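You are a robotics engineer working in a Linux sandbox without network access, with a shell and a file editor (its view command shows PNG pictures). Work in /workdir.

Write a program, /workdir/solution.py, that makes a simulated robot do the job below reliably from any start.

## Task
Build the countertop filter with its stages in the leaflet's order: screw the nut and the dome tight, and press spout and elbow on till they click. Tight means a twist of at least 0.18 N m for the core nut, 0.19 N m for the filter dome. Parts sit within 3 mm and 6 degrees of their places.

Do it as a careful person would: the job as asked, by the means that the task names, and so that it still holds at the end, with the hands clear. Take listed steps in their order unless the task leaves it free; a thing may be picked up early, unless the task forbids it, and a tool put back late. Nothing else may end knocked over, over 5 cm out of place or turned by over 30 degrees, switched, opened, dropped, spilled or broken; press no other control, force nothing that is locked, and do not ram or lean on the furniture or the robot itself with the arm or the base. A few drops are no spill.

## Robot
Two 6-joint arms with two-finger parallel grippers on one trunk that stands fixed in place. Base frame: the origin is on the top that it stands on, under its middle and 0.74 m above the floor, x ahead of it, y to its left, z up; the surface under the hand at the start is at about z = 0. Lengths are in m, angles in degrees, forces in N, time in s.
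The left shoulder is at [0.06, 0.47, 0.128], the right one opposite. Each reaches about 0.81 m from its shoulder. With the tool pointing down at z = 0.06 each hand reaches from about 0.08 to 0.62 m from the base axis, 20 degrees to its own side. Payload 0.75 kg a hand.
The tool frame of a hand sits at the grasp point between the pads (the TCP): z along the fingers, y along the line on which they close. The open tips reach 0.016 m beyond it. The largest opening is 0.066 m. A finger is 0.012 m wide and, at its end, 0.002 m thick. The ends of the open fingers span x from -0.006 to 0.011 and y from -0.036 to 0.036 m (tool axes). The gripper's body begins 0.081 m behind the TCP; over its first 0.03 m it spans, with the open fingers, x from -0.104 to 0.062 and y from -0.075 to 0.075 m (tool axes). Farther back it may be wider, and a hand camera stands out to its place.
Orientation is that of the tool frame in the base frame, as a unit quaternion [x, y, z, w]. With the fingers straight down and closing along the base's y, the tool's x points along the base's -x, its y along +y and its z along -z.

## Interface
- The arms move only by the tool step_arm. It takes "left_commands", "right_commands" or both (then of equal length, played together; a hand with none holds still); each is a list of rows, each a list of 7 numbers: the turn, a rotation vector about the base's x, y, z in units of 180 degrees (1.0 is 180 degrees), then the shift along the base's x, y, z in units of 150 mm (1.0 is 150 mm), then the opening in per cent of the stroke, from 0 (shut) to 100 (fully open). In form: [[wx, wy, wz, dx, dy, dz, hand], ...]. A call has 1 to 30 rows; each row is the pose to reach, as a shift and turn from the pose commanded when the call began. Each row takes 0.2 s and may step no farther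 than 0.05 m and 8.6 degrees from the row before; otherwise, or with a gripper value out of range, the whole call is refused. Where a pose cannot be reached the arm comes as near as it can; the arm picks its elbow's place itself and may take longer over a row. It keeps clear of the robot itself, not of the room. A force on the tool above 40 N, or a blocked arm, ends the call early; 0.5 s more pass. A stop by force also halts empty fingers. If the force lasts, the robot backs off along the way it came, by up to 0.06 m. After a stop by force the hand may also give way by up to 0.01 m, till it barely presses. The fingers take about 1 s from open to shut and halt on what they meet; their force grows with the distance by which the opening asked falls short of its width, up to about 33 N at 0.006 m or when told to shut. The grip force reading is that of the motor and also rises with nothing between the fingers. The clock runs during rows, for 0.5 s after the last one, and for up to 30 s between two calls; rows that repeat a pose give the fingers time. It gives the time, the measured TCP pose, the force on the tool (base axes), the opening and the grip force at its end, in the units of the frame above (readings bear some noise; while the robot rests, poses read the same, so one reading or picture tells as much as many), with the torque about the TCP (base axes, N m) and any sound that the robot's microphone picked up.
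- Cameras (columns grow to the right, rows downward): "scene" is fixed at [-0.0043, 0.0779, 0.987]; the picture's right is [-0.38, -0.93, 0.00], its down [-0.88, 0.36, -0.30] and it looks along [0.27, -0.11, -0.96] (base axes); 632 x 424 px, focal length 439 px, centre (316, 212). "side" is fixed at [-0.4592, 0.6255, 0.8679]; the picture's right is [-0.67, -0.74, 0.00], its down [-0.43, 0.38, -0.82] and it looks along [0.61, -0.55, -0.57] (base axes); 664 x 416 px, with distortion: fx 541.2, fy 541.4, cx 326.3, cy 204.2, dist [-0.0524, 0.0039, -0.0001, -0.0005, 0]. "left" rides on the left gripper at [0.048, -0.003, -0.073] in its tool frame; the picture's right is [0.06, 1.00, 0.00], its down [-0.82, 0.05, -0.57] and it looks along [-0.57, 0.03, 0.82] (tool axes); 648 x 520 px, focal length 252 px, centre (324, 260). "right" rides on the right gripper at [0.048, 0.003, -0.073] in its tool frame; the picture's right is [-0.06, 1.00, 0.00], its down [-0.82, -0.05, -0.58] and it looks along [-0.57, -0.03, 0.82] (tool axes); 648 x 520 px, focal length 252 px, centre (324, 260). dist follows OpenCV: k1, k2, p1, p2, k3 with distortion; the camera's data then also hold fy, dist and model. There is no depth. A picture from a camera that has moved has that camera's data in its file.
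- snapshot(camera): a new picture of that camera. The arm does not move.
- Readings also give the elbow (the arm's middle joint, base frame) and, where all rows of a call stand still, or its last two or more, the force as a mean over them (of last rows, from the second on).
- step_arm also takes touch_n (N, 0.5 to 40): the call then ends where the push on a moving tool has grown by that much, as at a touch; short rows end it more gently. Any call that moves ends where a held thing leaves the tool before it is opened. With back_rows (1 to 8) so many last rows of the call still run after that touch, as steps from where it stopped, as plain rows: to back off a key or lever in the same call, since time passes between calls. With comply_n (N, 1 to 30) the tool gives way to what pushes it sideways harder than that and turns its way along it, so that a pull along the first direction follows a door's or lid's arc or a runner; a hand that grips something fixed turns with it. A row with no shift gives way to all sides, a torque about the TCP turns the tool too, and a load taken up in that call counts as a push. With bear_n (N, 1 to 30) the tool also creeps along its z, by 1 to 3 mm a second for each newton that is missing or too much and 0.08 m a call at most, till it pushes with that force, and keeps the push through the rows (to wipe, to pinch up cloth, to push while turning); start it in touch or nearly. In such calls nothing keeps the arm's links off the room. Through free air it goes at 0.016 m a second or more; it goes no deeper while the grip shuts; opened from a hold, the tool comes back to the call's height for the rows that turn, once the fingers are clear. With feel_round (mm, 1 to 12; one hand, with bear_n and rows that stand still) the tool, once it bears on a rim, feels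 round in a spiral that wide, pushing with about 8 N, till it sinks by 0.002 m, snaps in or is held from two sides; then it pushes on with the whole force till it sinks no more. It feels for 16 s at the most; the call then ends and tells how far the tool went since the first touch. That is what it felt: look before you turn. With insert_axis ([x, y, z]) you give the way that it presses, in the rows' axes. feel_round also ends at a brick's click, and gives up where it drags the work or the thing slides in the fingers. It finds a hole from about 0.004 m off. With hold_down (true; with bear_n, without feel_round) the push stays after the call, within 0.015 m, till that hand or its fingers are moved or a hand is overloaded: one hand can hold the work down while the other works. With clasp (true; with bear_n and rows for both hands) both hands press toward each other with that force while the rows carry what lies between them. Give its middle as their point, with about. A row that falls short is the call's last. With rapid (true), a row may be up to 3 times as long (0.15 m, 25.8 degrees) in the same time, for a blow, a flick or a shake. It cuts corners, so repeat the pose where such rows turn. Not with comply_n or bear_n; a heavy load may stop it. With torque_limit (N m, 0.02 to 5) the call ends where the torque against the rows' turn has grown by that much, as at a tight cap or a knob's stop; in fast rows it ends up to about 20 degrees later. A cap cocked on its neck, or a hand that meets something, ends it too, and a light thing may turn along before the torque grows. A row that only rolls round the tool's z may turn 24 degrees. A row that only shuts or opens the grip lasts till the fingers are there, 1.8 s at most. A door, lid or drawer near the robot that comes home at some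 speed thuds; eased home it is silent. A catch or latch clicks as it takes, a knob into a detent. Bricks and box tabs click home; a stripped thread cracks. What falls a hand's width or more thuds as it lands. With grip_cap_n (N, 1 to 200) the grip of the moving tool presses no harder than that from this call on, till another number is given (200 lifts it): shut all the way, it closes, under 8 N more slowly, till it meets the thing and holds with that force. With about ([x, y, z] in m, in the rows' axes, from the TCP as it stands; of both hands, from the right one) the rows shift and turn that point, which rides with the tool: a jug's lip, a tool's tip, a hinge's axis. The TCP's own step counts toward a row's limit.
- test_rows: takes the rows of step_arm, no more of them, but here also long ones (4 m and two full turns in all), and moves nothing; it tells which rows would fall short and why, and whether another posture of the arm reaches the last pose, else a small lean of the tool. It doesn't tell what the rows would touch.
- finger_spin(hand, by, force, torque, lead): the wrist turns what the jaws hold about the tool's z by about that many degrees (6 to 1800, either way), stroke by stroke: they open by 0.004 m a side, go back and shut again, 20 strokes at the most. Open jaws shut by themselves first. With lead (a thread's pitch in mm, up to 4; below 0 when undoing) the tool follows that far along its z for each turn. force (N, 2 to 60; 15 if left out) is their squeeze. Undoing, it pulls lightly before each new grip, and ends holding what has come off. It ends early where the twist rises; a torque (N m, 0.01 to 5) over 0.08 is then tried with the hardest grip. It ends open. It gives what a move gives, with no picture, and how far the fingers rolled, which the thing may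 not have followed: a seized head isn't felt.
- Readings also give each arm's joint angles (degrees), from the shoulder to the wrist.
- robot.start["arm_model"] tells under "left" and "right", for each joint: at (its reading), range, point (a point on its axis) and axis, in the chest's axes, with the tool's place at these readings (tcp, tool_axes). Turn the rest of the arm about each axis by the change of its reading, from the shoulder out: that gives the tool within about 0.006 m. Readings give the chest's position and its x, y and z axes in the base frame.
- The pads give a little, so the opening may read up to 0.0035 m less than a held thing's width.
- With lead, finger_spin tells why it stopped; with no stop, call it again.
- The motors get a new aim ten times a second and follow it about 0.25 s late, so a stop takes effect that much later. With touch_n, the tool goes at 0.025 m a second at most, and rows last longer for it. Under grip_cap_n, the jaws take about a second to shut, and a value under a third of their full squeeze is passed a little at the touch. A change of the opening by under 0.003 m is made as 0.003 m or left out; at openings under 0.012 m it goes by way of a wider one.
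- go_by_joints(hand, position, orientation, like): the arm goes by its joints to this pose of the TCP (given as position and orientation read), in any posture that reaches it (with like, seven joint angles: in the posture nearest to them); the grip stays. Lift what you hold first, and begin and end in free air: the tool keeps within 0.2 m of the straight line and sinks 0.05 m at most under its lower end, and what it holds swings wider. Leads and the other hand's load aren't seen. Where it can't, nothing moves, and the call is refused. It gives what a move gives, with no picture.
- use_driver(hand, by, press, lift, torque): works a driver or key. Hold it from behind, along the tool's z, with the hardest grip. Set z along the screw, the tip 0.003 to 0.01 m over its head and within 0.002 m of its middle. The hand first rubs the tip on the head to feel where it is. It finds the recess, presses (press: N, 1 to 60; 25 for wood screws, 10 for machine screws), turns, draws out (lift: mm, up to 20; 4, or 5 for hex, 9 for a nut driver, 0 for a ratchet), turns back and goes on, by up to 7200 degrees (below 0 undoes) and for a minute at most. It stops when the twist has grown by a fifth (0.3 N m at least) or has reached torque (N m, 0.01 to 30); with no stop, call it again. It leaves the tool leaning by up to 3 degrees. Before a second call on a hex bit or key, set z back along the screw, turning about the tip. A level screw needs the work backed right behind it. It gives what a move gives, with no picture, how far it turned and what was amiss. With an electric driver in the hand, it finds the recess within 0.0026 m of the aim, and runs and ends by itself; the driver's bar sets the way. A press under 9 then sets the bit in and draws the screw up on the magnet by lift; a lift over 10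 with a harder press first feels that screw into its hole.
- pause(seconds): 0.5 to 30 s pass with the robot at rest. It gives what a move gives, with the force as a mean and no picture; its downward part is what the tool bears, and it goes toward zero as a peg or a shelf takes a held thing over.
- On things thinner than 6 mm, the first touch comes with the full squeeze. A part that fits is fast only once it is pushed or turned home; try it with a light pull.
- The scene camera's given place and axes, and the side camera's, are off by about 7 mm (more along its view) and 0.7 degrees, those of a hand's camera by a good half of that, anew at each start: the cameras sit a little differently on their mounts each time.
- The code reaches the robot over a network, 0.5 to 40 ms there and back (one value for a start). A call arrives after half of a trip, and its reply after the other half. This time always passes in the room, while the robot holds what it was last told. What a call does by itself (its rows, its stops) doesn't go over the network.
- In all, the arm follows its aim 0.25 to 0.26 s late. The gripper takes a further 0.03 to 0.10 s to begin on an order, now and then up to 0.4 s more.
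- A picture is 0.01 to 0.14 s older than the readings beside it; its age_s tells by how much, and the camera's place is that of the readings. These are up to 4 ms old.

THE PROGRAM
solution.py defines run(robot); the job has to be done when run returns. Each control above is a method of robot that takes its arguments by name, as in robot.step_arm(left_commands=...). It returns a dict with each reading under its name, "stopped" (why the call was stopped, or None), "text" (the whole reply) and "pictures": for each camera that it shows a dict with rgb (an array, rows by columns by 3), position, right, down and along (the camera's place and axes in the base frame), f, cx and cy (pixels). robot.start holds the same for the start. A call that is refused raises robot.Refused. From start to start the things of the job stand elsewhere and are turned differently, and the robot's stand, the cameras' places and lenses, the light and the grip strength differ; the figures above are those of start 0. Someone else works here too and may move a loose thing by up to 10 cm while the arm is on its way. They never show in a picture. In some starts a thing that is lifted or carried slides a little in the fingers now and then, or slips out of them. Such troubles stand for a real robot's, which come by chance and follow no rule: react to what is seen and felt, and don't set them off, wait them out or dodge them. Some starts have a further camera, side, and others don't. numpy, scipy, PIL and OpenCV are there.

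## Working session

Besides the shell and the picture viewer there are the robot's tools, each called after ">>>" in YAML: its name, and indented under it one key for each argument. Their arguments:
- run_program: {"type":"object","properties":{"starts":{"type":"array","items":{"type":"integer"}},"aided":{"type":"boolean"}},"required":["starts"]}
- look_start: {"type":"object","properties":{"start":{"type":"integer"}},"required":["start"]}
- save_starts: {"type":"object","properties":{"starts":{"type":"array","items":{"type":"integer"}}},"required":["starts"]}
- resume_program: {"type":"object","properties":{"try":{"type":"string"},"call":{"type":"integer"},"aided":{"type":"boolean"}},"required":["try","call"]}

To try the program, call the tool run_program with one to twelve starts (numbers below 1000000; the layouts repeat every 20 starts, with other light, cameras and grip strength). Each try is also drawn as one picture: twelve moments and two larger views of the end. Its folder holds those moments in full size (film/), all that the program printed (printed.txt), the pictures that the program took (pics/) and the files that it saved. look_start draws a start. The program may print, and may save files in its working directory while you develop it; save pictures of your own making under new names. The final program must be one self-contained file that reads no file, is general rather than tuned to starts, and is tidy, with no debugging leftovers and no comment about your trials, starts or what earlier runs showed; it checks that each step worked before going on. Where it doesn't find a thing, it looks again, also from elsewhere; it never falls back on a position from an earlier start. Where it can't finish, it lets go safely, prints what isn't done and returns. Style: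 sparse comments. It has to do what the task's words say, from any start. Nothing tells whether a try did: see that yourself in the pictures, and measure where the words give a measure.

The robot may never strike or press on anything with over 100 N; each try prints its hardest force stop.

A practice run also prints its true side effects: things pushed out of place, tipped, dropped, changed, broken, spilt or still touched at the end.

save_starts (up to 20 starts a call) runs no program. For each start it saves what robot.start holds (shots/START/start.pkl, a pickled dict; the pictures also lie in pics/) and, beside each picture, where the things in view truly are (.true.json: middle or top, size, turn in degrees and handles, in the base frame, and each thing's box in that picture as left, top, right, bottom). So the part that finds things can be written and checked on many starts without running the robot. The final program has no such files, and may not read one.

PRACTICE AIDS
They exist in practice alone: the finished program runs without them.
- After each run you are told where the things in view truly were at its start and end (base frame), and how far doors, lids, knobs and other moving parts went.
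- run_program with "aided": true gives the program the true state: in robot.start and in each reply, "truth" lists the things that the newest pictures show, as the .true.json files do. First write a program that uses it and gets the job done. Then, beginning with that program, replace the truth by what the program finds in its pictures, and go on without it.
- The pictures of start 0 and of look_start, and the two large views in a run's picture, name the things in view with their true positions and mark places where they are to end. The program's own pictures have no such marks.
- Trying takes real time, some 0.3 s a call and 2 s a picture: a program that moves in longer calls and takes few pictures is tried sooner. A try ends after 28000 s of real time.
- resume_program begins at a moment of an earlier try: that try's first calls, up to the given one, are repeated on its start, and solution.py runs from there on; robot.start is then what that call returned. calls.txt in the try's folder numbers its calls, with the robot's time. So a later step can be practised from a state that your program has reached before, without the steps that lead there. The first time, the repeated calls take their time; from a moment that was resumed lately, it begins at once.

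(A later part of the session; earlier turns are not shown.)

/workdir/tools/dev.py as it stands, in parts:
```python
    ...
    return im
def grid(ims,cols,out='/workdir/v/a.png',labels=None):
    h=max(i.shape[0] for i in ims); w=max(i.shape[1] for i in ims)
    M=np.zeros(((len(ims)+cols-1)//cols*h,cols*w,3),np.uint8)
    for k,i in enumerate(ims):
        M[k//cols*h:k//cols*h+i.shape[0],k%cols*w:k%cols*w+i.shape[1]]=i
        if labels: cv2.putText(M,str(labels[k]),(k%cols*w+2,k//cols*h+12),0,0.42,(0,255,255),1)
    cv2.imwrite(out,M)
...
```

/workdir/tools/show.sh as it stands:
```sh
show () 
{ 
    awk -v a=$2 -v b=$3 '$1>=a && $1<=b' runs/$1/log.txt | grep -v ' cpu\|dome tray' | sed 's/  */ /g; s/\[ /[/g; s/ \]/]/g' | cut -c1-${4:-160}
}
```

>>> run_program:
  starts: [0,16,7,10,13,14,3,5,8,1,4,12]
  aided: true

```text
start 0: the program ran to its end; ended at 974 s after 656 calls; force stops 0; side effects: none; picture: runs/031_start0/film.png
truly, at the start (base frame, m): filter base middle [0.24, -0.061, 0.082], turned 132.0 degrees; core seal middle [0.297, 0.189, 0.014], turned 87.0 degrees; sediment stage middle [0.344, 0.121, 0.014], turned 87.0 degrees; alloy stage middle [0.261, 0.256, 0.014], turned 87.0 degrees; carbon stage middle [0.417, 0.182, 0.014], turned 87.0 degrees; mineral stage middle [0.254, 0.126, 0.014], turned 87.0 degrees; stone stage middle [0.351, 0.251, 0.014], turned 87.0 degrees; pressure plate middle [0.216, -0.244, 0.016], turned 93.0 degrees; core nut middle [0.219, -0.309, 0.011], turned -87.0 degrees; filter dome middle [0.371, -0.251, 0.086], turned -87.0 degrees; spout middle [0.349, -0.362, 0.075], turned -87.0 degrees; inlet elbow middle [0.258, -0.373, 0.021], turned -87.0 degrees; stage tray middle [0.342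, 0.186, 0.007], turned -93.0 degrees; countertop filter leaflet middle [0.595, -0.055, 0.133], turned -90.0 degrees; dome tray middle [0.304, -0.304, 0.016], turned -87.0 degrees; red tea towel middle [0.336, 0.425, 0.022], its own corners [[0.377, 0.407, 0.001], [0.431, 0.338, 0.044], [0.276, 0.401, 0.001], [0.337, 0.542, 0.001]], 21% lying open
truly, at the end (base frame, m): filter base middle [0.239, -0.061, 0.082], turned 133.0 degrees; core seal middle [0.238, -0.061, 0.04], turned -13.0 degrees; sediment stage middle [0.239, -0.061, 0.052], turned -52.0 degrees; alloy stage middle [0.239, -0.061, 0.072], turned -52.0 degrees; carbon stage middle [0.239, -0.061, 0.092], turned -62.0 degrees; mineral stage middle [0.239, -0.061, 0.112], turned -54.0 degrees; stone stage middle [0.239, -0.061, 0.132], turned -72.0 degrees; pressure plate middle [0.239, -0.061, 0.146], turned 104.0 degrees; core nut middle [0.239, -0.061, 0.157], turned -92.0 degrees; filter dome middle [0.239, -0.061, 0.106], turned -51.0 degrees; spout middle [0.231, 0.014, 0.102], turned 131.0 degrees; inlet elbow middle [0.273, -0.127, 0.047], turned 132.0 degrees; red tea towel middle [0.336, 0.425, 0.022], its own corners [[0.377, 0.407, 0.001], [0.431, 0.338, 0.044], [0.276, 0.401, 0.001], [0.337, 0.542, 0.001]], 21% lying open; dome tray middle [0.303, -0.305, 0.016], turned -87.0 degrees; stage tray middle [0.342, 0.186, 0.007], turned -93.0 degrees

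start 16: the program ran to its end; ended at 962 s after 638 calls; force stops 1, the hardest at 49 N; side effects: none; picture: runs/031_start16/film.png
truly, at the start (base frame, m): filter base middle [0.375, -0.056, 0.082], turned 97.0 degrees; core seal middle [0.287, 0.183, 0.014], turned 90.0 degrees; sediment stage middle [0.338, 0.118, 0.014], turned 90.0 degrees; alloy stage middle [0.247, 0.247, 0.014], turned 90.0 degrees; carbon stage middle [0.407, 0.183, 0.014], turned 90.0 degrees; mineral stage middle [0.248, 0.117, 0.014], turned 90.0 degrees; stone stage middle [0.337, 0.248, 0.014], turned 90.0 degrees; pressure plate middle [0.23, -0.253, 0.016], turned 90.0 degrees; core nut middle [0.229, -0.318, 0.011], turned -90.0 degrees; filter dome middle [0.385, -0.269, 0.086], turned -90.0 degrees; spout middle [0.356, -0.379, 0.075], turned -90.0 degrees; inlet elbow middle [0.264, -0.384, 0.021], turned -90.0 degrees; stage tray middle [0.332, 0.183, 0.007], turned -90.0 degrees; dome tray middle [0.314, -0.318, 0.016], turned -90.0 degrees; countertop filter leaflet middle [0.59, 0.018, 0.133], turned -89.0 degrees; red tea towel middle [0.336, 0.425, 0.022], its own corners [[0.377, 0.407, 0.001], [0.431, 0.338, 0.044], [0.276, 0.401, 0.001], [0.337, 0.542, 0.001]], 21% lying open
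truly, at the end (base frame, m): filter base middle [0.373, -0.054, 0.082], turned 98.0 degrees; core seal middle [0.373, -0.054, 0.04], turned -59.0 degrees; sediment stage middle [0.374, -0.054, 0.052], turned -40.0 degrees; alloy stage middle [0.374, -0.054, 0.072], turned -42.0 degrees; carbon stage middle [0.373, -0.054, 0.092], turned -48.0 degrees; mineral stage middle [0.374, -0.054, 0.112], turned -41.0 degrees; stone stage middle [0.374, -0.054, 0.132], turned -61.0 degrees; pressure plate middle [0.373, -0.055, 0.146], turned 89.0 degrees; core nut middle [0.373, -0.054, 0.157], turned -90.0 degrees; filter dome middle [0.373, -0.054, 0.106], turned -64.0 degrees; spout middle [0.394, -0.014, 0.102], turned 21.0 degrees; inlet elbow middle [0.363, -0.127, 0.047], turned 97.0 degrees; red tea towel middle [0.336, 0.425, 0.022], its own corners [[0.377, 0.407, 0.001], [0.431, 0.338, 0.044], [0.276, 0.401, 0.001], [0.337, 0.542, 0.001]], 21% lying open; dome tray middle [0.333, -0.306, 0.016], turned -89.0 degrees; stage tray middle [0.332, 0.183, 0.007], turned -90.0 degrees

start 7: the program ran to its end; ended at 978 s after 649 calls; force stops 0; side effects: none; picture: runs/031_start7/film.png
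truly, at the start (base frame, m): filter base middle [0.221, -0.039, 0.082], turned -111.0 degrees; core seal middle [0.285, 0.195, 0.014], turned 90.0 degrees; sediment stage middle [0.335, 0.13, 0.014], turned 90.0 degrees; alloy stage middle [0.245, 0.26, 0.014], turned 90.0 degrees; carbon stage middle [0.405, 0.195, 0.014], turned 90.0 degrees; mineral stage middle [0.245, 0.13, 0.014], turned 90.0 degrees; stone stage middle [0.335, 0.26, 0.014], turned 90.0 degrees; pressure plate middle [0.22, -0.253, 0.016], turned 91.0 degrees; core nut middle [0.221, -0.318, 0.011], turned -89.0 degrees; filter dome middle [0.375, -0.266, 0.086], turned -89.0 degrees; spout middle [0.348, -0.377, 0.075], turned -89.0 degrees; inlet elbow middle [0.256, -0.383, 0.021], turned -89.0 degrees; stage tray middle [0.33, 0.195, 0.007], turned -90.0 degrees; red tea towel middle [0.336, 0.425, 0.022], its own corners [[0.376, 0.407, 0.001], [0.431, 0.338, 0.044], [0.276, 0.401, 0.001], [0.336, 0.542, 0.001]], 21% lying open; countertop filter leaflet middle [0.581, -0.103, 0.133], turned -91.0 degrees; dome tray middle [0.306, -0.317, 0.016], turned -89.0 degrees
truly, at the end (base frame, m): filter base middle [0.219, -0.037, 0.082], turned -112.0 degrees; core seal middle [0.219, -0.038, 0.04], turned -21.0 degrees; sediment stage middle [0.219, -0.037, 0.052], turned -9.0 degrees; alloy stage middle [0.219, -0.037, 0.072], turned -32.0 degrees; carbon stage middle [0.219, -0.037, 0.092], turned -71.0 degrees; mineral stage middle [0.219, -0.037, 0.112], turned -41.0 degrees; stone stage middle [0.219, -0.038, 0.132], turned -72.0 degrees; pressure plate middle [0.219, -0.038, 0.146], turned 111.0 degrees; core nut middle [0.219, -0.037, 0.157], turned -64.0 degrees; filter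 dome middle [0.219, -0.037, 0.106], turned -45.0 degrees; spout middle [0.136, -0.064, 0.02], turned 176.0 degrees; inlet elbow middle [0.256, -0.385, 0.021], turned -90.0 degrees; red tea towel middle [0.336, 0.425, 0.022], its own corners [[0.376, 0.407, 0.001], [0.431, 0.338, 0.044], [0.276, 0.401, 0.001], [0.336, 0.542, 0.001]], 21% lying open; dome tray middle [0.306, -0.318, 0.016], turned -90.0 degrees; stage tray middle [0.33, 0.196, 0.007], turned -90.0 degrees
Not done: spout, inlet elbow (the spout is not to be seen).

start 10: the program ran to its end; ended at 291 s after 206 calls; force stops 0; side effects: none; picture: runs/031_start10/film.png
truly, at the start (base frame, m): filter base middle [0.366, -0.062, 0.082], turned 30.0 degrees; core seal middle [0.285, 0.195, 0.014], turned 90.0 degrees; sediment stage middle [0.335, 0.13, 0.014], turned 90.0 degrees; alloy stage middle [0.245, 0.26, 0.014], turned 90.0 degrees; carbon stage middle [0.405, 0.195, 0.014], turned 90.0 degrees; mineral stage middle [0.245, 0.13, 0.014], turned 90.0 degrees; stone stage middle [0.335, 0.26, 0.014], turned 90.0 degrees; pressure plate middle [0.237, -0.252, 0.016], turned 88.0 degrees; core nut middle [0.235, -0.317, 0.011], turned -92.0 degrees; filter dome middle [0.391, -0.271, 0.086], turned -92.0 degrees; spout middle [0.36, -0.381, 0.075], turned -91.0 degrees; inlet elbow middle [0.268, -0.384, 0.021], turned -92.0 degrees; stage tray middle [0.33, 0.195, 0.007], turned -90.0 degrees; dome tray middle [0.32, -0.319, 0.016], turned -92.0 degrees; countertop filter leaflet middle [0.592, -0.049, 0.133], turned -89.0 degrees; red tea towel middle [0.336, 0.425, 0.022], its own corners [[0.376, 0.407, 0.001], [0.431, 0.338, 0.044], [0.276, 0.401, 0.001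], [0.336, 0.542, 0.001]], 21% lying open
truly, at the end (base frame, m): filter base middle [0.365, -0.062, 0.082], turned 30.0 degrees; core seal middle [0.285, 0.195, 0.014], turned 90.0 degrees; sediment stage middle [0.335, 0.13, 0.014], turned 90.0 degrees; alloy stage middle [0.245, 0.26, 0.014], turned 90.0 degrees; carbon stage middle [0.405, 0.195, 0.014], turned 90.0 degrees; mineral stage middle [0.245, 0.13, 0.014], turned 90.0 degrees; stone stage middle [0.335, 0.26, 0.014], turned 90.0 degrees; pressure plate middle [0.237, -0.252, 0.016], turned 88.0 degrees; core nut middle [0.235, -0.317, 0.011], turned -92.0 degrees; filter dome middle [0.365, -0.062, 0.106], turned -64.0 degrees; spout middle [0.442, -0.071, 0.102], turned 29.0 degrees; inlet elbow middle [0.294, -0.08, 0.047], turned 30.0 degrees; red tea towel middle [0.336, 0.425, 0.022], its own corners [[0.376, 0.407, 0.001], [0.431, 0.338, 0.044], [0.276, 0.401, 0.001], [0.336, 0.542, 0.001]], 21% lying open; dome tray middle [0.32, -0.32, 0.016], turned -92.0 degrees; stage tray middle [0.33, 0.195, 0.007], turned -90.0 degrees

start 13: the program ran to its end; ended at 349 s after 236 calls; force stops 0; side effects: none; picture: runs/031_start13/film.png
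truly, at the start (base frame, m): filter base middle [0.358, -0.057, 0.082], turned 40.0 degrees; core seal middle [0.293, 0.184, 0.014], turned 96.0 degrees; sediment stage middle [0.349, 0.124, 0.014], turned 96.0 degrees; alloy stage middle [0.246, 0.244, 0.014], turned 96.0 degrees; carbon stage middle [0.412, 0.195, 0.014], turned 96.0 degrees; mineral stage middle [0.259, 0.115, 0.014], turned 96.0 degrees; stone stage middle [0.336, 0.253, 0.014], turned 96.0 degrees; pressure plate middle [0.241, -0.237, 0.016], turned 92.0 degrees; core nut middle [0.244, -0.302, 0.011], turned -88.0 degrees; filter dome middle [0.396, -0.246, 0.086], turned -88.0 degrees; spout middle [0.373, -0.357, 0.075], turned -87.0 degrees; inlet elbow middle [0.281, -0.366, 0.021], turned -88.0 degrees; dome tray middle [0.328, -0.298, 0.016], turned -88.0 degrees; stage tray middle [0.337, 0.188, 0.007], turned -84.0 degrees; countertop filter leaflet middle [0.595, -0.055, 0.133], turned -90.0 degrees; red tea towel middle [0.336, 0.425, 0.022], its own corners [[0.376, 0.407, 0.001], [0.431, 0.338, 0.044], [0.276, 0.401, 0.001], [0.336, 0.542, 0.001]], 21% lying open
truly, at the end (base frame, m): filter base middle [0.355, -0.057, 0.082], turned 36.0 degrees; core seal middle [0.293, 0.184, 0.014], turned 96.0 degrees; sediment stage middle [0.349, 0.124, 0.014], turned 96.0 degrees; alloy stage middle [0.246, 0.244, 0.014], turned 96.0 degrees; carbon stage middle [0.412, 0.195, 0.014], turned 96.0 degrees; mineral stage middle [0.259, 0.115, 0.014], turned 96.0 degrees; stone stage middle [0.336, 0.253, 0.014], turned 96.0 degrees; pressure plate middle [0.24, -0.237, 0.016], turned 92.0 degrees; core nut middle [0.243, -0.302, 0.011], turned -88.0 degrees; filter dome middle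 [0.355, -0.057, 0.106], turned -86.0 degrees; spout middle [0.43, -0.059, 0.102], turned 31.0 degrees; inlet elbow middle [0.286, -0.083, 0.047], turned 36.0 degrees; red tea towel middle [0.336, 0.425, 0.022], its own corners [[0.376, 0.407, 0.001], [0.431, 0.338, 0.044], [0.276, 0.401, 0.001], [0.336, 0.542, 0.001]], 21% lying open; dome tray middle [0.328, -0.298, 0.016], turned -88.0 degrees; stage tray middle [0.337, 0.188, 0.007], turned -84.0 degrees

start 14: the program ran to its end; ended at 434 s after 310 calls; force stops 0; side effects: none; picture: runs/031_start14/film.png
truly, at the start (base frame, m): filter base middle [0.243, -0.05, 0.082], turned 59.0 degrees; core seal middle [0.298, 0.191, 0.014], turned 91.0 degrees; sediment stage middle [0.348, 0.127, 0.014], turned 91.0 degrees; alloy stage middle [0.257, 0.256, 0.014], turned 91.0 degrees; carbon stage middle [0.418, 0.193, 0.014], turned 91.0 degrees; mineral stage middle [0.258, 0.126, 0.014], turned 91.0 degrees; stone stage middle [0.347, 0.257, 0.014], turned 91.0 degrees; pressure plate middle [0.231, -0.252, 0.016], turned 91.0 degrees; core nut middle [0.231, -0.317, 0.011], turned -89.0 degrees; filter dome middle [0.386, -0.265, 0.086], turned -89.0 degrees; spout middle [0.359, -0.376, 0.075], turned -89.0 degrees; inlet elbow middle [0.267, -0.382, 0.021], turned -89.0 degrees; stage tray middle [0.343, 0.192, 0.007], turned -89.0 degrees; countertop filter leaflet middle [0.595, -0.055, 0.133], turned -90.0 degrees; dome tray middle [0.316, -0.316, 0.016], turned -89.0 degrees; red tea towel middle [0.336, 0.425, 0.022], its own corners [[0.376, 0.407, 0.001], [0.431, 0.338, 0.044], [0.276, 0.401, 0.001], [0.336, 0.542, 0.001]], 21% lying open
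truly, at the end (base frame, m): filter base middle [0.246, -0.055, 0.082], turned 56.0 degrees; core seal middle [0.298, 0.191, 0.014], turned 91.0 degrees; sediment stage middle [0.348, 0.127, 0.014], turned 91.0 degrees; alloy stage middle [0.257, 0.256, 0.014], turned 91.0 degrees; carbon stage middle [0.418, 0.193, 0.014], turned 91.0 degrees; mineral stage middle [0.258, 0.126, 0.014], turned 91.0 degrees; stone stage middle [0.347, 0.257, 0.014], turned 91.0 degrees; pressure plate middle [0.231, -0.253, 0.016], turned 90.0 degrees; core nut middle [0.231, -0.318, 0.011], turned -90.0 degrees; filter dome middle [0.246, -0.055, 0.106], turned -57.0 degrees; spout middle [0.319, -0.029, 0.102], turned 58.0 degrees; inlet elbow middle [0.189, -0.103, 0.047], turned 57.0 degrees; red tea towel middle [0.336, 0.425, 0.022], its own corners [[0.376, 0.407, 0.001], [0.431, 0.338, 0.044], [0.276, 0.401, 0.001], [0.336, 0.542, 0.001]], 21% lying open; dome tray middle [0.316, -0.317, 0.016], turned -90.0 degrees; stage tray middle [0.343, 0.192, 0.007], turned -89.0 degrees

start 3: the program ran to its end; ended at 297 s after 198 calls; force stops 0; side effects: none; picture: runs/031_start3/film.png
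truly, at the start (base frame, m): filter base middle [0.214, 0.047, 0.082], turned -37.0 degrees; core seal middle [0.235, 0.295, 0.014], turned 90.0 degrees; sediment stage middle [0.285, 0.23, 0.014], turned 90.0 degrees; alloy stage middle [0.195, 0.36, 0.014], turned 90.0 degrees; carbon stage middle [0.355, 0.295, 0.014], turned 90.0 degrees; mineral stage middle [0.195, 0.23, 0.014], turned 90.0 degrees; stone stage middle [0.285, 0.36, 0.014], turned 90.0 degrees; pressure plate middle [0.182, -0.144, 0.016], turned 89.0 degrees; core nut middle [0.18, -0.209, 0.011], turned -91.0 degrees; filter dome middle [0.336, -0.161, 0.086], turned -91.0 degrees; spout middle [0.306, -0.271, 0.075], turned -91.0 degrees; inlet elbow middle [0.214, -0.275, 0.021], turned -91.0 degrees; stage tray middle [0.28, 0.295, 0.007], turned -90.0 degrees; red tea towel middle [0.286, 0.525, 0.022], its own corners [[0.327, 0.507, 0.001], [0.381, 0.438, 0.044], [0.226, 0.501, 0.001], [0.287, 0.642, 0.001]], 21% lying open; dome tray middle [0.265, -0.21, 0.016], turned -91.0 degrees; countertop filter leaflet middle [0.54, 0.104, 0.133], turned -89.0 degrees
truly, at the end (base frame, m): filter base middle [0.212, 0.041, 0.082], turned -39.0 degrees; core seal middle [0.235, 0.295, 0.014], turned 90.0 degrees; sediment stage middle [0.285, 0.23, 0.014], turned 90.0 degrees; alloy stage middle [0.195, 0.36, 0.014], turned 90.0 degrees; carbon stage middle [0.355, 0.295, 0.014], turned 90.0 degrees; mineral stage middle [0.195, 0.23, 0.014], turned 90.0 degrees; stone stage middle [0.285, 0.36, 0.014], turned 90.0 degrees; pressure plate middle [0.181, -0.144, 0.016], turned 89.0 degrees; core nut middle [0.18, -0.209, 0.011], turned -91.0 degrees; filter dome middle [0.212, 0.041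, 0.106], turned -68.0 degrees; spout middle [0.23, -0.033, 0.102], turned -41.0 degrees; inlet elbow middle [0.169, 0.099, 0.048], turned -19.0 degrees; stage tray middle [0.28, 0.295, 0.007], turned -90.0 degrees; red tea towel middle [0.286, 0.525, 0.022], its own corners [[0.327, 0.507, 0.001], [0.381, 0.438, 0.044], [0.226, 0.501, 0.001], [0.287, 0.642, 0.001]], 21% lying open; dome tray middle [0.265, -0.21, 0.016], turned -91.0 degrees; countertop filter leaflet middle [0.54, 0.104, 0.133], turned -89.0 degrees
Not done: inlet elbow (the right arm was stopped: right hand out of reach, approached as far as the arm can).
While taking the hands away: the right arm was stopped: right hand out of reach, approached as far as the arm can.
While taking the hands away: the right arm was stopped: right hand out of reach, approached as far as the arm can.

start 5: the program ran to its end; ended at 338 s after 236 calls; force stops 0; side effects: none; picture: runs/031_start5/film.png
truly, at the start (base frame, m): filter base middle [0.255, -0.07, 0.082], turned 84.0 degrees; core seal middle [0.286, 0.186, 0.014], turned 91.0 degrees; sediment stage middle [0.338, 0.122, 0.014], turned 91.0 degrees; alloy stage middle [0.245, 0.25, 0.014], turned 91.0 degrees; carbon stage middle [0.406, 0.188, 0.014], turned 91.0 degrees; mineral stage middle [0.248, 0.12, 0.014], turned 91.0 degrees; stone stage middle [0.335, 0.252, 0.014], turned 91.0 degrees; pressure plate middle [0.234, -0.253, 0.016], turned 95.0 degrees; core nut middle [0.239, -0.317, 0.011], turned -85.0 degrees; filter dome middle [0.389, -0.254, 0.086], turned -85.0 degrees; spout middle [0.371, -0.366, 0.075], turned -85.0 degrees; inlet elbow middle [0.28, -0.38, 0.021], turned -85.0 degrees; stage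 tray middle [0.331, 0.187, 0.007], turned -89.0 degrees; countertop filter leaflet middle [0.586, -0.035, 0.133], turned -88.0 degrees; red tea towel middle [0.336, 0.425, 0.022], its own corners [[0.377, 0.407, 0.001], [0.431, 0.338, 0.044], [0.276, 0.401, 0.001], [0.337, 0.542, 0.001]], 21% lying open; dome tray middle [0.324, -0.31, 0.016], turned -85.0 degrees
truly, at the end (base frame, m): filter base middle [0.256, -0.076, 0.082], turned 80.0 degrees; core seal middle [0.286, 0.186, 0.014], turned 91.0 degrees; sediment stage middle [0.338, 0.122, 0.014], turned 91.0 degrees; alloy stage middle [0.245, 0.25, 0.014], turned 91.0 degrees; carbon stage middle [0.406, 0.188, 0.014], turned 91.0 degrees; mineral stage middle [0.248, 0.12, 0.014], turned 91.0 degrees; stone stage middle [0.335, 0.252, 0.014], turned 91.0 degrees; pressure plate middle [0.234, -0.253, 0.016], turned 95.0 degrees; core nut middle [0.24, -0.317, 0.011], turned -85.0 degrees; filter dome middle [0.256, -0.076, 0.106], turned -56.0 degrees; spout middle [0.311, -0.022, 0.102], turned 82.0 degrees; inlet elbow middle [0.225, -0.143, 0.047], turned 81.0 degrees; red tea towel middle [0.336, 0.425, 0.022], its own corners [[0.377, 0.407, 0.001], [0.431, 0.338, 0.044], [0.276, 0.401, 0.001], [0.337, 0.542, 0.001]], 21% lying open; dome tray middle [0.324, -0.31, 0.016], turned -85.0 degrees; stage tray middle [0.331, 0.187, 0.007], turned -89.0 degrees

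start 8: the program ran to its end; ended at 403 s after 288 calls; force stops 0; side effects: none; picture: runs/031_start8/film.png
truly, at the start (base frame, m): filter base middle [0.226, -0.062, 0.082], turned 5.0 degrees; core seal middle [0.285, 0.195, 0.014], turned 90.0 degrees; sediment stage middle [0.335, 0.13, 0.014], turned 90.0 degrees; alloy stage middle [0.245, 0.26, 0.014], turned 90.0 degrees; carbon stage middle [0.405, 0.195, 0.014], turned 90.0 degrees; mineral stage middle [0.245, 0.13, 0.014], turned 90.0 degrees; stone stage middle [0.335, 0.26, 0.014], turned 90.0 degrees; pressure plate middle [0.232, -0.238, 0.016], turned 87.0 degrees; core nut middle [0.229, -0.303, 0.011], turned -93.0 degrees; filter dome middle [0.386, -0.261, 0.086], turned -93.0 degrees; spout middle [0.353, -0.369, 0.075], turned -92.0 degrees; inlet elbow middle [0.261, -0.371, 0.021], turned -93.0 degrees; stage tray middle [0.33, 0.195, 0.007], turned -90.0 degrees; red tea towel middle [0.336, 0.425, 0.022], its own corners [[0.377, 0.407, 0.001], [0.431, 0.338, 0.044], [0.276, 0.401, 0.001], [0.337, 0.542, 0.001]], 21% lying open; countertop filter leaflet middle [0.595, -0.055, 0.133], turned -90.0 degrees; dome tray middle [0.314, -0.307, 0.016], turned -93.0 degrees
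truly, at the end (base frame, m): filter base middle [0.224, -0.064, 0.082], turned -4.0 degrees; core seal middle [0.285, 0.195, 0.014], turned 90.0 degrees; sediment stage middle [0.335, 0.13, 0.014], turned 90.0 degrees; alloy stage middle [0.245, 0.26, 0.014], turned 90.0 degrees; carbon stage middle [0.405, 0.195, 0.014], turned 90.0 degrees; mineral stage middle [0.245, 0.13, 0.014], turned 90.0 degrees; stone stage middle [0.335, 0.26, 0.014], turned 90.0 degrees; pressure plate middle [0.232, -0.238, 0.016], turned 87.0 degrees; core nut middle [0.229, -0.303, 0.011], turned -93.0 degrees; filter dome middle [0.224, -0.064, 0.106], turned -53.0 degrees; spout middle [0.269, -0.132, 0.02], turned -82.0 degrees; inlet elbow middle [0.261, -0.371, 0.021], turned -93.0 degrees; red tea towel middle [0.336, 0.425, 0.022], its own corners [[0.377, 0.407, 0.001], [0.431, 0.338, 0.044], [0.276, 0.401, 0.001], [0.337, 0.542, 0.001]], 21% lying open; dome tray middle [0.313, -0.307, 0.016], turned -93.0 degrees; stage tray middle [0.33, 0.195, 0.007], turned -90.0 degrees
Not done: spout, inlet elbow (the spout is not to be seen on the base).

start 1: the program ran to its end; ended at 352 s after 237 calls; force stops 0; side effects: none; picture: runs/031_start1/film.png
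truly, at the start (base frame, m): filter base middle [0.337, -0.115, 0.082], turned -154.0 degrees; core seal middle [0.285, 0.145, 0.014], turned 90.0 degrees; sediment stage middle [0.335, 0.08, 0.014], turned 90.0 degrees; alloy stage middle [0.245, 0.21, 0.014], turned 90.0 degrees; carbon stage middle [0.405, 0.145, 0.014], turned 90.0 degrees; mineral stage middle [0.245, 0.08, 0.014], turned 90.0 degrees; stone stage middle [0.335, 0.21, 0.014], turned 90.0 degrees; pressure plate middle [0.23, -0.3, 0.016], turned 95.0 degrees; core nut middle [0.236, -0.365, 0.011], turned -85.0 degrees; filter dome middle [0.385, -0.3, 0.086], turned -85.0 degrees; spout middle [0.368, -0.413, 0.075], turned -84.0 degrees; inlet elbow middle [0.277, -0.427, 0.021], turned -85.0 degrees; stage tray middle [0.33, 0.145, 0.007], turned -90.0 degrees; countertop filter leaflet middle [0.587, -0.102, 0.133], turned -91.0 degrees; dome tray middle [0.32, -0.357, 0.016], turned -85.0 degrees; red tea towel middle [0.336, 0.375, 0.022], its own corners [[0.376, 0.357, 0.001], [0.431, 0.288, 0.044], [0.276, 0.351, 0.001], [0.336, 0.492, 0.001]], 21% lying open
truly, at the end (base frame, m): filter base middle [0.331, -0.113, 0.082], turned -162.0 degrees; core seal middle [0.285, 0.145, 0.014], turned 90.0 degrees; sediment stage middle [0.335, 0.08, 0.014], turned 90.0 degrees; alloy stage middle [0.245, 0.21, 0.014], turned 90.0 degrees; carbon stage middle [0.405, 0.145, 0.014], turned 90.0 degrees; mineral stage middle [0.245, 0.08, 0.014], turned 90.0 degrees; stone stage middle [0.335, 0.21, 0.014], turned 90.0 degrees; pressure plate middle [0.23, -0.301, 0.016], turned 96.0 degrees; core nut middle [0.236, -0.365, 0.011], turned -84.0 degrees; filter dome middle [0.331, -0.113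, 0.106], turned -72.0 degrees; spout middle [0.257, -0.089, 0.102], turned -161.0 degrees; inlet elbow middle [0.404, -0.111, 0.047], turned -162.0 degrees; red tea towel middle [0.336, 0.375, 0.022], its own corners [[0.376, 0.357, 0.001], [0.431, 0.288, 0.044], [0.276, 0.351, 0.001], [0.336, 0.492, 0.001]], 21% lying open; dome tray middle [0.321, -0.357, 0.016], turned -84.0 degrees; stage tray middle [0.33, 0.145, 0.007], turned -90.0 degrees

start 4: the program ran to its end; ended at 349 s after 234 calls; force stops 0; side effects: none; picture: runs/031_start4/film.png
truly, at the start (base frame, m): filter base middle [0.355, -0.042, 0.082], turned 96.0 degrees; core seal middle [0.298, 0.195, 0.014], turned 89.0 degrees; sediment stage middle [0.347, 0.13, 0.014], turned 89.0 degrees; alloy stage middle [0.259, 0.261, 0.014], turned 89.0 degrees; carbon stage middle [0.418, 0.194, 0.014], turned 89.0 degrees; mineral stage middle [0.257, 0.131, 0.014], turned 89.0 degrees; stone stage middle [0.349, 0.26, 0.014], turned 89.0 degrees; pressure plate middle [0.236, -0.239, 0.016], turned 83.0 degrees; core nut middle [0.228, -0.304, 0.011], turned -97.0 degrees; filter dome middle [0.388, -0.273, 0.086], turned -97.0 degrees; spout middle [0.347, -0.379, 0.075], turned -97.0 degrees; inlet elbow middle [0.255, -0.374, 0.021], turned -97.0 degrees; stage tray middle [0.343, 0.195, 0.007], turned -91.0 degrees; dome tray middle [0.312, -0.314, 0.016], turned -97.0 degrees; countertop filter leaflet middle [0.595, -0.055, 0.133], turned -90.0 degrees; red tea towel middle [0.336, 0.425, 0.022], its own corners [[0.376, 0.407, 0.001], [0.431, 0.338, 0.044], [0.276, 0.401, 0.001], [0.336, 0.542, 0.001]], 21% lying open
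truly, at the end (base frame, m): filter base middle [0.355, -0.045, 0.082], turned 95.0 degrees; core seal middle [0.298, 0.195, 0.014], turned 89.0 degrees; sediment stage middle [0.347, 0.13, 0.014], turned 89.0 degrees; alloy stage middle [0.259, 0.261, 0.014], turned 89.0 degrees; carbon stage middle [0.418, 0.194, 0.014], turned 89.0 degrees; mineral stage middle [0.257, 0.131, 0.014], turned 89.0 degrees; stone stage middle [0.349, 0.26, 0.014], turned 89.0 degrees; pressure plate middle [0.236, -0.239, 0.016], turned 83.0 degrees; core nut middle [0.229, -0.304, 0.011], turned -97.0 degrees; filter dome middle [0.355, -0.045, 0.106], turned -93.0 degrees; spout middle [0.395, 0.02, 0.102], turned 94.0 degrees; inlet elbow middle [0.342, -0.117, 0.047], turned 96.0 degrees; red tea towel middle [0.336, 0.425, 0.022], its own corners [[0.376, 0.407, 0.001], [0.431, 0.338, 0.044], [0.276, 0.401, 0.001], [0.336, 0.542, 0.001]], 21% lying open; dome tray middle [0.313, -0.314, 0.016], turned -97.0 degrees; stage tray middle [0.343, 0.195, 0.007], turned -91.0 degrees

start 12: the program ran to its end; ended at 312 s after 215 calls; force stops 0; side effects: none; picture: runs/031_start12/film.png
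truly, at the start (base frame, m): filter base middle [0.256, -0.006, 0.082], turned -46.0 degrees; core seal middle [0.293, 0.247, 0.014], turned 87.0 degrees; sediment stage middle [0.34, 0.179, 0.014], turned 87.0 degrees; alloy stage middle [0.257, 0.314, 0.014], turned 87.0 degrees; carbon stage middle [0.413, 0.24, 0.014], turned 87.0 degrees; mineral stage middle [0.25, 0.184, 0.014], turned 87.0 degrees; stone stage middle [0.347, 0.309, 0.014], turned 87.0 degrees; pressure plate middle [0.232, -0.198, 0.016], turned 90.0 degrees; core nut middle [0.232, -0.263, 0.011], turned -90.0 degrees; filter dome middle [0.387, -0.214, 0.086], turned -90.0 degrees; spout middle [0.358, -0.324, 0.075], turned -90.0 degrees; inlet elbow middle [0.266, -0.329, 0.021], turned -90.0 degrees; stage tray middle [0.338, 0.244, 0.007], turned -93.0 degrees; dome tray middle [0.317, -0.264, 0.016], turned -90.0 degrees; countertop filter leaflet middle [0.595, -0.005, 0.133], turned -90.0 degrees; red tea towel middle [0.336, 0.475, 0.022], its own corners [[0.376, 0.457, 0.001], [0.431, 0.388, 0.044], [0.276, 0.451, 0.001], [0.336, 0.592, 0.001]], 21% lying open
truly, at the end (base frame, m): filter base middle [0.254, -0.006, 0.082], turned -44.0 degrees; core seal middle [0.293, 0.247, 0.014], turned 87.0 degrees; sediment stage middle [0.34, 0.179, 0.014], turned 87.0 degrees; alloy stage middle [0.257, 0.314, 0.014], turned 87.0 degrees; carbon stage middle [0.413, 0.24, 0.014], turned 87.0 degrees; mineral stage middle [0.25, 0.184, 0.014], turned 87.0 degrees; stone stage middle [0.347, 0.309, 0.014], turned 87.0 degrees; pressure plate middle [0.231, -0.198, 0.016], turned 89.0 degrees; core nut middle [0.23, -0.263, 0.011], turned -91.0 degrees; filter dome middle [0.254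, -0.006, 0.106], turned -69.0 degrees; spout middle [0.267, -0.083, 0.102], turned -43.0 degrees; inlet elbow middle [0.217, 0.057, 0.047], turned -40.0 degrees; red tea towel middle [0.336, 0.475, 0.022], its own corners [[0.376, 0.457, 0.001], [0.431, 0.388, 0.044], [0.276, 0.451, 0.001], [0.336, 0.592, 0.001]], 21% lying open; dome tray middle [0.315, -0.264, 0.016], turned -91.0 degrees; stage tray middle [0.338, 0.244, 0.007], turned -93.0 degrees
```

```bash
cd /workdir; . tools/show.sh; for s in 0 16 7 10 13 14 3 5 8 1 4 12; do echo "== $s"; grep "TROUBLE\|force on\|wide search\|left the tool\|thud" runs/031_start$s/log.txt | sed 's/  */ /g' | cut -c1-170; done
```

```text
== 0
 75 120.2 (wide search, near had 0.23)
 89 138.4 (wide search, near had 0.55)
== 16
445 661.4 (wide search, near had 0.66)
549 796.7 >> step_arm ['stopped in row 12 (right hand): the force on the tool passed its limit at 49 N (the readings are from after the stop); the commanded pose is now t
549 796.7 TROUBLE the right arm did not get there: stopped in row 12 (right hand): the force on the tool passed its limit at 49 N (the readings are from after the stop); 
581 863.8 (wide search, near had 0.61)
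== 7
 73 120.5 (wide search, near had 0.06)
 73 120.5 TROUBLE the sediment stage is not where it was
614 882.7 TROUBLE the spout is not to be seen on the base
624 914.1 TROUBLE the spout is not to be seen on the base
632 937.5 (wide search, near had 0.42)
646 972.2 TROUBLE the spout is not to be seen
== 10
== 13
177 262.2 (wide search, near had 0.61)
== 14
 79 114.3 TROUBLE the filter dome is held up above its seat
== 3
182 282.1 TROUBLE the right arm was stopped: right hand out of reach, approached as far as the arm can
186 285.8 TROUBLE the right arm was stopped: right hand out of reach, approached as far as the arm can
190 289.4 TROUBLE the right arm was stopped: right hand out of reach, approached as far as the arm can
== 5
== 8
 94 131.7 (wide search, near had 0.50)
154 218.7 (wide search, near had 0.61)
199 266.2 TROUBLE the spout is held up above its seat
208 291.4 (wide search, near had 0.53)
248 335.9 TROUBLE the spout is held up above its seat
257 361.5 (wide search, near had 0.49)
283 390.0 TROUBLE the spout is not to be seen on the base
== 1
145 206.9 TROUBLE the fingers did not close on the spout
== 4
== 12
```

```bash
cd /workdir; . tools/show.sh; show 031_start16 540 606 170 | grep -v "stage\|lower"
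```

```text
540 780.2 base q 0.98 n 124 c 0.28 [368.48 -50.43 0.18] tilt [-0.11 -0.05] yaw 97.1 moved [-0.05 0.25 0.07]
540 780.2 seated q 0.98 n 56 c 0.84 [367.45 -51.77 24.21] tilt [-0. -0.] yaw 97.1 off [-1.04 -1.34 0.03] [0. -0. 0.]
542 782.8 settle 2 [0.57 -0.07 -1.81] [-0.2 -0.03 -0.22]
546 788.9 ===== spout
546 788.9 travel right [344.62 -387.27 271.37] margin 4.0 [22.93 116.43] 14
548 792.5 spot inlet elbow q 0.66 n 35 c 0.58 [260.73 -371.72 3.98] tilt [0. 0.01] yaw 80.7
548 792.5 plan spout [28] 0.00 6.54
548 792.5 travel right [344.13 -379.1 96.06] margin 10.9 [117.06 35.91] 11
549 796.7 >> step_arm ['stopped in row 12 (right hand): the force on the tool passed its limit at 49 N (the readings are from after the stop); the commanded pose is now t
549 796.7 TROUBLE the right arm did not get there: stopped in row 12 (right hand): the force on the tool passed its limit at 49 N (the readings are from after the stop); 
551 798.5 travel right [200.2 -460.1 288.] margin 4.6 [29.56 49.9] 11
553 801.5 base [370.56 -51.38 0.17] 99.32 [0.73, 0.72, 0.52]
553 801.5 inlet elbow [284. -364.] 0.21
553 801.5 travel right [167.17 -432.77 258.89] margin 10.7 [50.74 41.03] 9
555 811.9 spot spout q 0.92 n 133 c 0.80 [399.22 -362.8 4.06] tilt [-0.91 0.83] yaw -8.9
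555 811.9 ===== spout
555 811.9 travel right [364.83 -374.13 272.] margin 3.8 [39.96 110.21] 12
557 816.8 spot inlet elbow q 0.75 n 32 c 0.57 [277.93 -377.73 3.88] tilt [0.01 -0.01] yaw -90.1
557 816.8 plan spout [7] 0.00 6.02
557 816.8 travel right [417.37 -337.07 99.15] margin 3.2 [105.07 14.87] 25
559 824.0 spout q 0.57 n 163 c 0.82 [396.75 -364.44 2.74] tilt [-1.34 0.95] yaw -8.9 moved [-2.47 -1.64 -1.31]
561 827.2 settle 2 [0.02 0.14 -0.96] [0.02 0.38 -0.12]
564 831.0 settle 0 [0.39 0.91 0.27] [-0.08 -0.16 -0.02]
565 832.1 gripped 8.00 33.10
566 833.9 detour 0.03
566 833.9 travel right [381.91 33.31 112.54] margin 1.8 [15.12 10.68] 35
569 847.7 held q 0.74 n 88 c 1.00 [-0.83 0.18 0.02] tilt [0.52 -0.4] yaw -1.0 turned [0.39 0.52 -1.02]
569 847.7 base q 0.72 n 513 c 0.16 [370.49 -49.84 0.86] tilt [0.25 -0.4] yaw 97.3 moved [-0.07 1.53 0.69]
569 847.7 misplaced [15.63 58.09 1.3]
570 849.9 settle 1 [0.1 -0.35 1.89] [0.2 0.02 -0.47]
571 849.9 held q 0.55 n 85 c 1.00 [-0.11 -0.09 0.19] tilt [1.51 -0.32] yaw -1.0 turned [0.3 1.51 -0.98]
571 849.9 base q 0.69 n 431 c 0.19 [370.43 -50.33 0.74] tilt [0.29 -0.42] yaw 97.3 moved [-0.06 -0.49 -0.12]
571 849.9 misplaced [1.55 47.41 1.82]
577 858.7 settle 5 [-0.52 -0.83 -3.48] [-0.43 -0.31 -0.15]
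578 858.7 held q 0.62 n 87 c 1.00 [0.32 0.15 -0.8] tilt [2.3 0.22] yaw 0.7 turned [-0.21 2.3 0.71]
578 858.7 base q 0.69 n 438 c 0.18 [370.51 -49.84 0.56] tilt [0.25 -0.46] yaw 97.4 moved [0.08 0.49 -0.18]
578 858.7 misplaced [2.98 53.01 2.77]
580 863.8 settle 2 [0.67 0.22 0.58] [0.25 0.07 -0.28]
581 863.8 held q 0.61 n 84 c 1.00 [-0.51 -0.06 1.5] tilt [1.23 0.06] yaw 0.0 turned [-0.06 1.23 0.03]
581 863.8 (wide search, near had 0.61)
581 863.8 base q 0.69 n 419 c 0.19 [370.68 -50.51 0.64] tilt [0.23 -0.32] yaw 97.2 moved [0.17 -0.67 0.08]
581 863.8 misplaced [0.79 47.36 1.1]
581 863.8 ===== spout above
586 873.2 settle 2 [0.21 -0.49 -0.27] [-0.46 -0.05 0.11]
590 877.0 TRUE filter base [0.373, -0.054, 0.082] yaw 98.00 tilt 0 [0.0, 0.164]
590 877.0 TRUE spout [0.396, -0.015, 0.103] yaw 20.00 tilt 2 [0.03, 0.176]
594 881.9 >> step_arm ['heard: snap']
598 886.5 TRUE filter base [0.373, -0.054, 0.082] yaw 98.00 tilt 0 [0.0, 0.164]
598 886.5 TRUE spout [0.394, -0.014, 0.102] yaw 21.00 tilt 0 [0.03, 0.174]
599 886.5 base q 0.76 n 409 c 0.21 [370.4 -50.28 0.63] tilt [0.16 -0.43] yaw 97.2 moved [-1.55 0.81 -0.]
599 886.5 seated q 0.64 n 131 c 1.00 [383.29 13.54 30.43] tilt [0.45 -0.59] yaw 98.0 off [0.79 -0.19 0.4] [0.59 0.44 0.83]
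599 886.5 ===== inlet elbow
599 886.5 detour 0.03
599 886.5 travel right [241.55 -427.12 201.74] margin 5.3 [14.42 32.35] 32
602 901.1 spot inlet elbow q 0.64 n 92 c 0.23 [275.68 -380.8 4.9] tilt [-0.05 0.03] yaw -97.4
602 901.1 plan inlet elbow [5] 0.00 2.28
602 901.1 travel right [276.86 -371.67 56.04] margin 4.0 [31.84 23.16] 11
604 905.7 inlet elbow q 0.78 n 67 c 0.55 [276.45 -378.96 0.24] tilt [-0.39 0.2] yaw -89.3 moved [0.77 1.84 -4.66]
606 908.3 settle 2 [0.07 0.39 -0.98] [0.1 -0.06 -0.33]
```

```bash
cd /workdir; . tools/show.sh; show 031_start7 578 616 170 | grep -v "stage"; echo; show 031_start8 130 200 170 | grep -v "stage"
```

```text
578 846.0 settle 2 [0.76 0.14 0.7] [0.48 -0.18 -0.17]
579 846.0 held q 0.93 n 89 c 1.00 [-0.16 -0.01 0.42] tilt [0.1 0.02] yaw 0.0 turned [-0.02 0.1 0.04]
579 846.0 base q 0.76 n 365 c 0.18 [235.71 -22.16 0.25] tilt [-0.03 0.21] yaw -112.6 moved [-0.15 0.17 -0.09]
579 846.0 misplaced [1.07 48.16 0.52]
579 846.0 ===== spout above
579 846.0 lower 16.77 push -2.0 [0.7 0.21] [0.51 -0.12 -0.13] [-2.2 -6.2 0.4] 8.10
580 848.4 lower 10.93 push 2.0 [-1.7 -0.18] [-0.25 -0.33 -0.] [-0.2 1. 2.9] 8.10
581 849.7 lower 10.84 push 6.8 [-0.94 -4.4] [-1.17 0.31 0.52] [0.5 -0.1 11.1] 8.10
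588 856.5 settle 5 [-0.48 0.16 -1.78] [-0.23 0.02 -0.03]
588 856.5 lower 16.62 push 0.4 [-0.48 0.16] [-0.23 0.02 -0.03] [4.8 6.6 -1.7] 8.10
589 857.9 lower 10.93 push 2.0 [0.82 -1.34] [-0.14 -0.13 0.13] [0.5 -1.2 6.7] 8.10
590 859.2 lower 10.85 push 6.9 [0.53 -3.68] [-1.18 -0.18 0.12] [-2. -1. 15.7] 8.10
597 866.0 settle 5 [-0.59 -0.13 -1.24] [-0.63 -0.07 0.2]
597 866.0 lower 16.09 push 0.5 [-0.59 -0.13] [-0.63 -0.07 0.2] [3.5 7.1 -0.9] 8.10
598 867.4 lower 8.15 push 0.1 [0.21 -0.46] [0.14 -0.18 0.01] [0.1 -3.7 5.8] 8.10
599 868.7 lower 7.82 push 6.6 [1.27 -4.96] [-0.95 -0.01 -0.11] [-1. 0.1 13.2] 8.10
604 873.7 settle 4 [-0.3 -0.14 -1.62] [0.16 0.16 -0.02]
604 873.7 lower 13.44 push 0.2 [-0.3 -0.14] [0.16 0.16 -0.02] [0.8 -0.1 -6.1] 8.10
605 875.0 lower 5.34 push -0.1 [0.83 -1.37] [0.25 -0.1 -0.18] [0.8 -0.1 2.7] 8.10
606 876.4 lower -0.28 push -0.2 [-0.63 0.98] [-0.13 0.1 -0.25] [-0.5 0.5 4.] 8.10
607 876.4 TRUE filter base [0.219, -0.037, 0.082] yaw -112.00 tilt 0 [0.0, 0.164]
607 876.4 TRUE spout [0.149, -0.073, 0.097] yaw -110.00 tilt 23 [0.019, 0.175]
607 876.4 lower 9.72 push -0.2 [-0.63 0.98] [-0.13 0.1 -0.25] [-0.5 0.5 4.] 8.10
608 877.7 lower 6.31 push 0.5 [0.31 -0.67] [-0.22 0.05 0.13] [0.6 -1.8 6.1] 8.10
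609 879.1 lower 0.78 push -1.4 [-1.72 0.43] [0.26 -0.24 0.34] [-1.3 -0.8 0.3] 8.10
613 882.7 TRUE filter base [0.219, -0.037, 0.082] yaw -112.00 tilt 0 [0.0, 0.164]
613 882.7 TRUE spout [0.136, -0.064, 0.02] yaw 176.00 tilt 94 [-0.009, 0.049]
614 882.7 base q 0.76 n 359 c 0.20 [235.7 -22.79 0.65] tilt [0.27 0.11] yaw -112.7 moved [1.36 -0.3 0.4]
614 882.7 seated q 0.39 n 120 c 1.00 [194.03 -74.86 25.09] tilt [0.13 -0.49] yaw -113.8 off [0.72 -2.6 -4.96] [0.49 0.14 -1.13]
614 882.7 TROUBLE the spout is not to be seen on the base

133 183.2 settle 4 [-0.69 0.25 0.66] [0.25 0.01 0.42]
137 189.1 ===== spout
137 189.1 travel right [342.59 -381.93 274.29] margin 2.1 [22.95 114.51] 14
139 192.8 spot inlet elbow q 0.65 n 40 c 0.44 [264.98 -360.22 3.91] tilt [0.05 0.01] yaw 82.0
139 192.8 spot pressure plate q 0.95 n 64 c 0.59 [236.41 -235.76 11.77] tilt [0.02 -0.02] yaw 0.0
139 192.8 plan spout [1] 0.00 3.27
139 192.8 detour 0.03
139 192.8 travel right [378.52 -401.99 99.26] margin 2.6 [118.26 14.61] 29
141 201.8 spout q 0.78 n 142 c 0.82 [384.48 -368.47 3.63] tilt [-2.29 0.1] yaw -92.1 moved [0.81 2.03 -0.67]
142 203.1 settle 1 [-0.65 0.75 -0.36] [-0.19 0.06 -0.11]
143 204.6 lower 5.22 push 0.4 [-2.4 3.75] [0.26 0.29 -0.16] [1.4 -1.3 3.9] 30.90
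144 206.1 lower -0.24 push -0.3 [-0.57 -0.32] [0.03 0.21 0.12] [2. -0.3 3.5] 30.90
144 206.1 settle 0 [-0.57 -0.32 0.24] [0.03 0.21 0.12]
145 207.3 gripped 8.10 25.20
146 209.0 travel right [309.88 -94.1 112.44] margin 4.0 [18.78 15.28] 15
148 212.8 held q 0.61 n 88 c 1.00 [0.6 -0.22 0.53] tilt [1.73 0.23] yaw 0.5 turned [-0.22 1.73 0.53]
148 212.8 base q 0.82 n 123 c 0.45 [229.89 -61.66 0.53] tilt [0.01 -0.04] yaw -4.5 moved [0.15 -0.04 -0.05]
148 212.8 misplaced [22.12 54.03 1.4]
150 216.2 settle 2 [-0.47 0.06 -1.11] [-0.19 0.01 0.16]
151 216.2 held q 0.71 n 86 c 1.00 [0.95 0.39 2.35] tilt [-1.71 -0.34] yaw -0.7 turned [0.35 -1.71 -0.71]
151 216.2 base q 0.83 n 129 c 0.47 [229.4 -61.72 0.41] tilt [0.17 0.] yaw -4.5 moved [-0.49 -0.05 -0.12]
151 216.2 misplaced [1.33 47.96 2.]
153 218.7 settle 2 [-0.2 -0.3 0.03] [0.01 0.29 -0.11]
154 218.7 (wide search, near had 0.61)
154 218.7 held q 0.72 n 86 c 1.00 [-1.46 0.29 5.46] tilt [1.72 -0.1] yaw -1.9 turned [0.07 1.72 -1.87]
154 218.7 base q 0.82 n 130 c 0.46 [229.7 -61.67 0.61] tilt [0.21 -0.03] yaw -4.5 moved [0.3 0.05 0.2]
154 218.7 misplaced [2.78 45.49 2.24]
160 225.4 settle 5 [0.22 1.31 -1.35] [0.09 0.1 -0.25]
161 225.4 held q 0.69 n 86 c 1.00 [0.05 -0. -0.69] tilt [1.26 0.06] yaw 0.2 turned [-0.06 1.26 0.19]
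161 225.4 base q 0.80 n 138 c 0.48 [229.76 -61.63 0.48] tilt [0.07 -0.05] yaw -4.5 moved [0.06 0.04 -0.13]
161 225.4 misplaced [2.3 51.34 1.33]
163 228.3 settle 2 [0.38 -0.03 0.39] [-0.25 0.28 -0.06]
164 228.3 held q 0.70 n 84 c 1.00 [-0.12 0.19 0.72] tilt [-1.65 -0.08] yaw -0.4 turned [0.09 -1.65 -0.38]
164 228.3 base q 0.81 n 140 c 0.47 [229.63 -61.86 0.3] tilt [0.04 -0.09] yaw -4.5 moved [-0.13 -0.23 -0.18]
164 228.3 misplaced [1.88 48.59 1.58]
164 228.3 ===== spout above
164 228.3 lower 17.01 push -1.2 [0.34 0.2] [-0.74 -1.39 -0.19] [-5.4 -5.1 0.4] 8.10
165 230.2 lower 10.17 push 0.9 [-0.8 0.67] [0.12 -0.29 -0.11] [1.8 1.1 2.3] 8.10
166 231.6 lower 8.66 push 5.6 [-0.78 0.7] [-0.34 -0.05 -0.09] [7.3 3.1 14.1] 8.10
173 238.2 settle 5 [0.41 -0.46 0.52] [-0.36 -0.26 -0.08]
173 238.2 lower 12.14 push -0.4 [0.41 -0.46] [-0.36 -0.26 -0.08] [10.2 10.2 -1.6] 8.10
174 239.6 lower 8.35 push 3.6 [0.72 -0.63] [-0.49 -0. -0.18] [6.9 5.6 9.5] 8.10
175 240.9 lower 8.33 push 10.6 [0.63 -0.52] [-0.71 -0.03 -0.1] [3.6 0.4 15.9] 8.10
182 247.9 settle 5 [-1.32 -0.7 -1.22] [-0.52 0.7 0.35]
182 247.9 lower 13.55 push 1.6 [-1.32 -0.7] [-0.52 0.7 0.35] [8.2 7.9 -1.] 8.10
183 249.2 lower 8.36 push 2.4 [-0.08 1.44] [-0.27 -0.16 0.12] [-1.8 -1.4 7.3] 8.10
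184 250.6 lower 8.35 push 7.0 [-0.17 1.34] [-0.38 -0.15 0.16] [2.1 -1.9 15.4] 8.10
191 257.3 settle 5 [-0.98 0.09 0.88] [-0.05 -0.03 -0.3]
191 257.3 lower 11.47 push -4.1 [-0.98 0.09] [-0.05 -0.03 -0.3] [8.7 9.7 -0.5] 8.10
192 258.7 lower 8.31 push 5.1 [-1.38 0.84] [-0.73 -0.64 0.63] [6.2 4.7 15.9] 8.10
197 263.5 settle 4 [-0.25 0.52 0.14] [0.55 -0.19 0.12]
197 263.5 lower 12.18 push -1.4 [-0.25 0.52] [0.55 -0.19 0.12] [1.2 1.9 -4.6] 8.10
198 264.8 lower 8.54 push 3.6 [-0.3 0.47] [-0.11 -0.42 0.32] [5. 4.1 9.7] 8.10
199 266.2 lower 8.44 push 10.4 [-0.4 0.38] [-0.36 -0.3 0.28] [6.8 1. 17.7] 8.40
199 266.2 TROUBLE the spout is held up above its seat
```

```bash
cd /workdir; cat > tools/fits.py <<'E'
import sys,cv2,numpy as np
# usage: fits.py cols scale x0,y0,x1,y1(orig px) run/name ...
cols,sc=int(sys.argv[1]),float(sys.argv[2]); box=[2*int(v) for v in sys.argv[3].split(',')]
ims=[]
for a in sys.argv[4:]:
    r,n=a.split('/'); im=cv2.imread(f'/workdir/runs/{r}/fits/{n}.jpg')[box[1]:box[3],box[0]:box[2]]
    im=cv2.resize(im,None,fx=sc/2,fy=sc/2,interpolation=cv2.INTER_AREA if sc<2 else cv2.INTER_CUBIC); cv2.putText(im,a,(3,14),0,0.5,(0,255,255),1); ims.append(im)
while len(ims)%cols: ims.append(0*ims[0])
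cv2.imwrite('/workdir/v/a.png',np.vstack([np.hstack(ims[i:i+cols]) for i in range(0,len(ims),cols)]))
E
python3 tools/fits.py 4 2 220,100,430,400 031_start8/148_held 031_start8/151_held 031_start8/154_held 031_start8/164_held 031_start7/579_held 031_start16/569_held 031_start16/581_held 031_start16/599_seated
```

```text
(no output)
```

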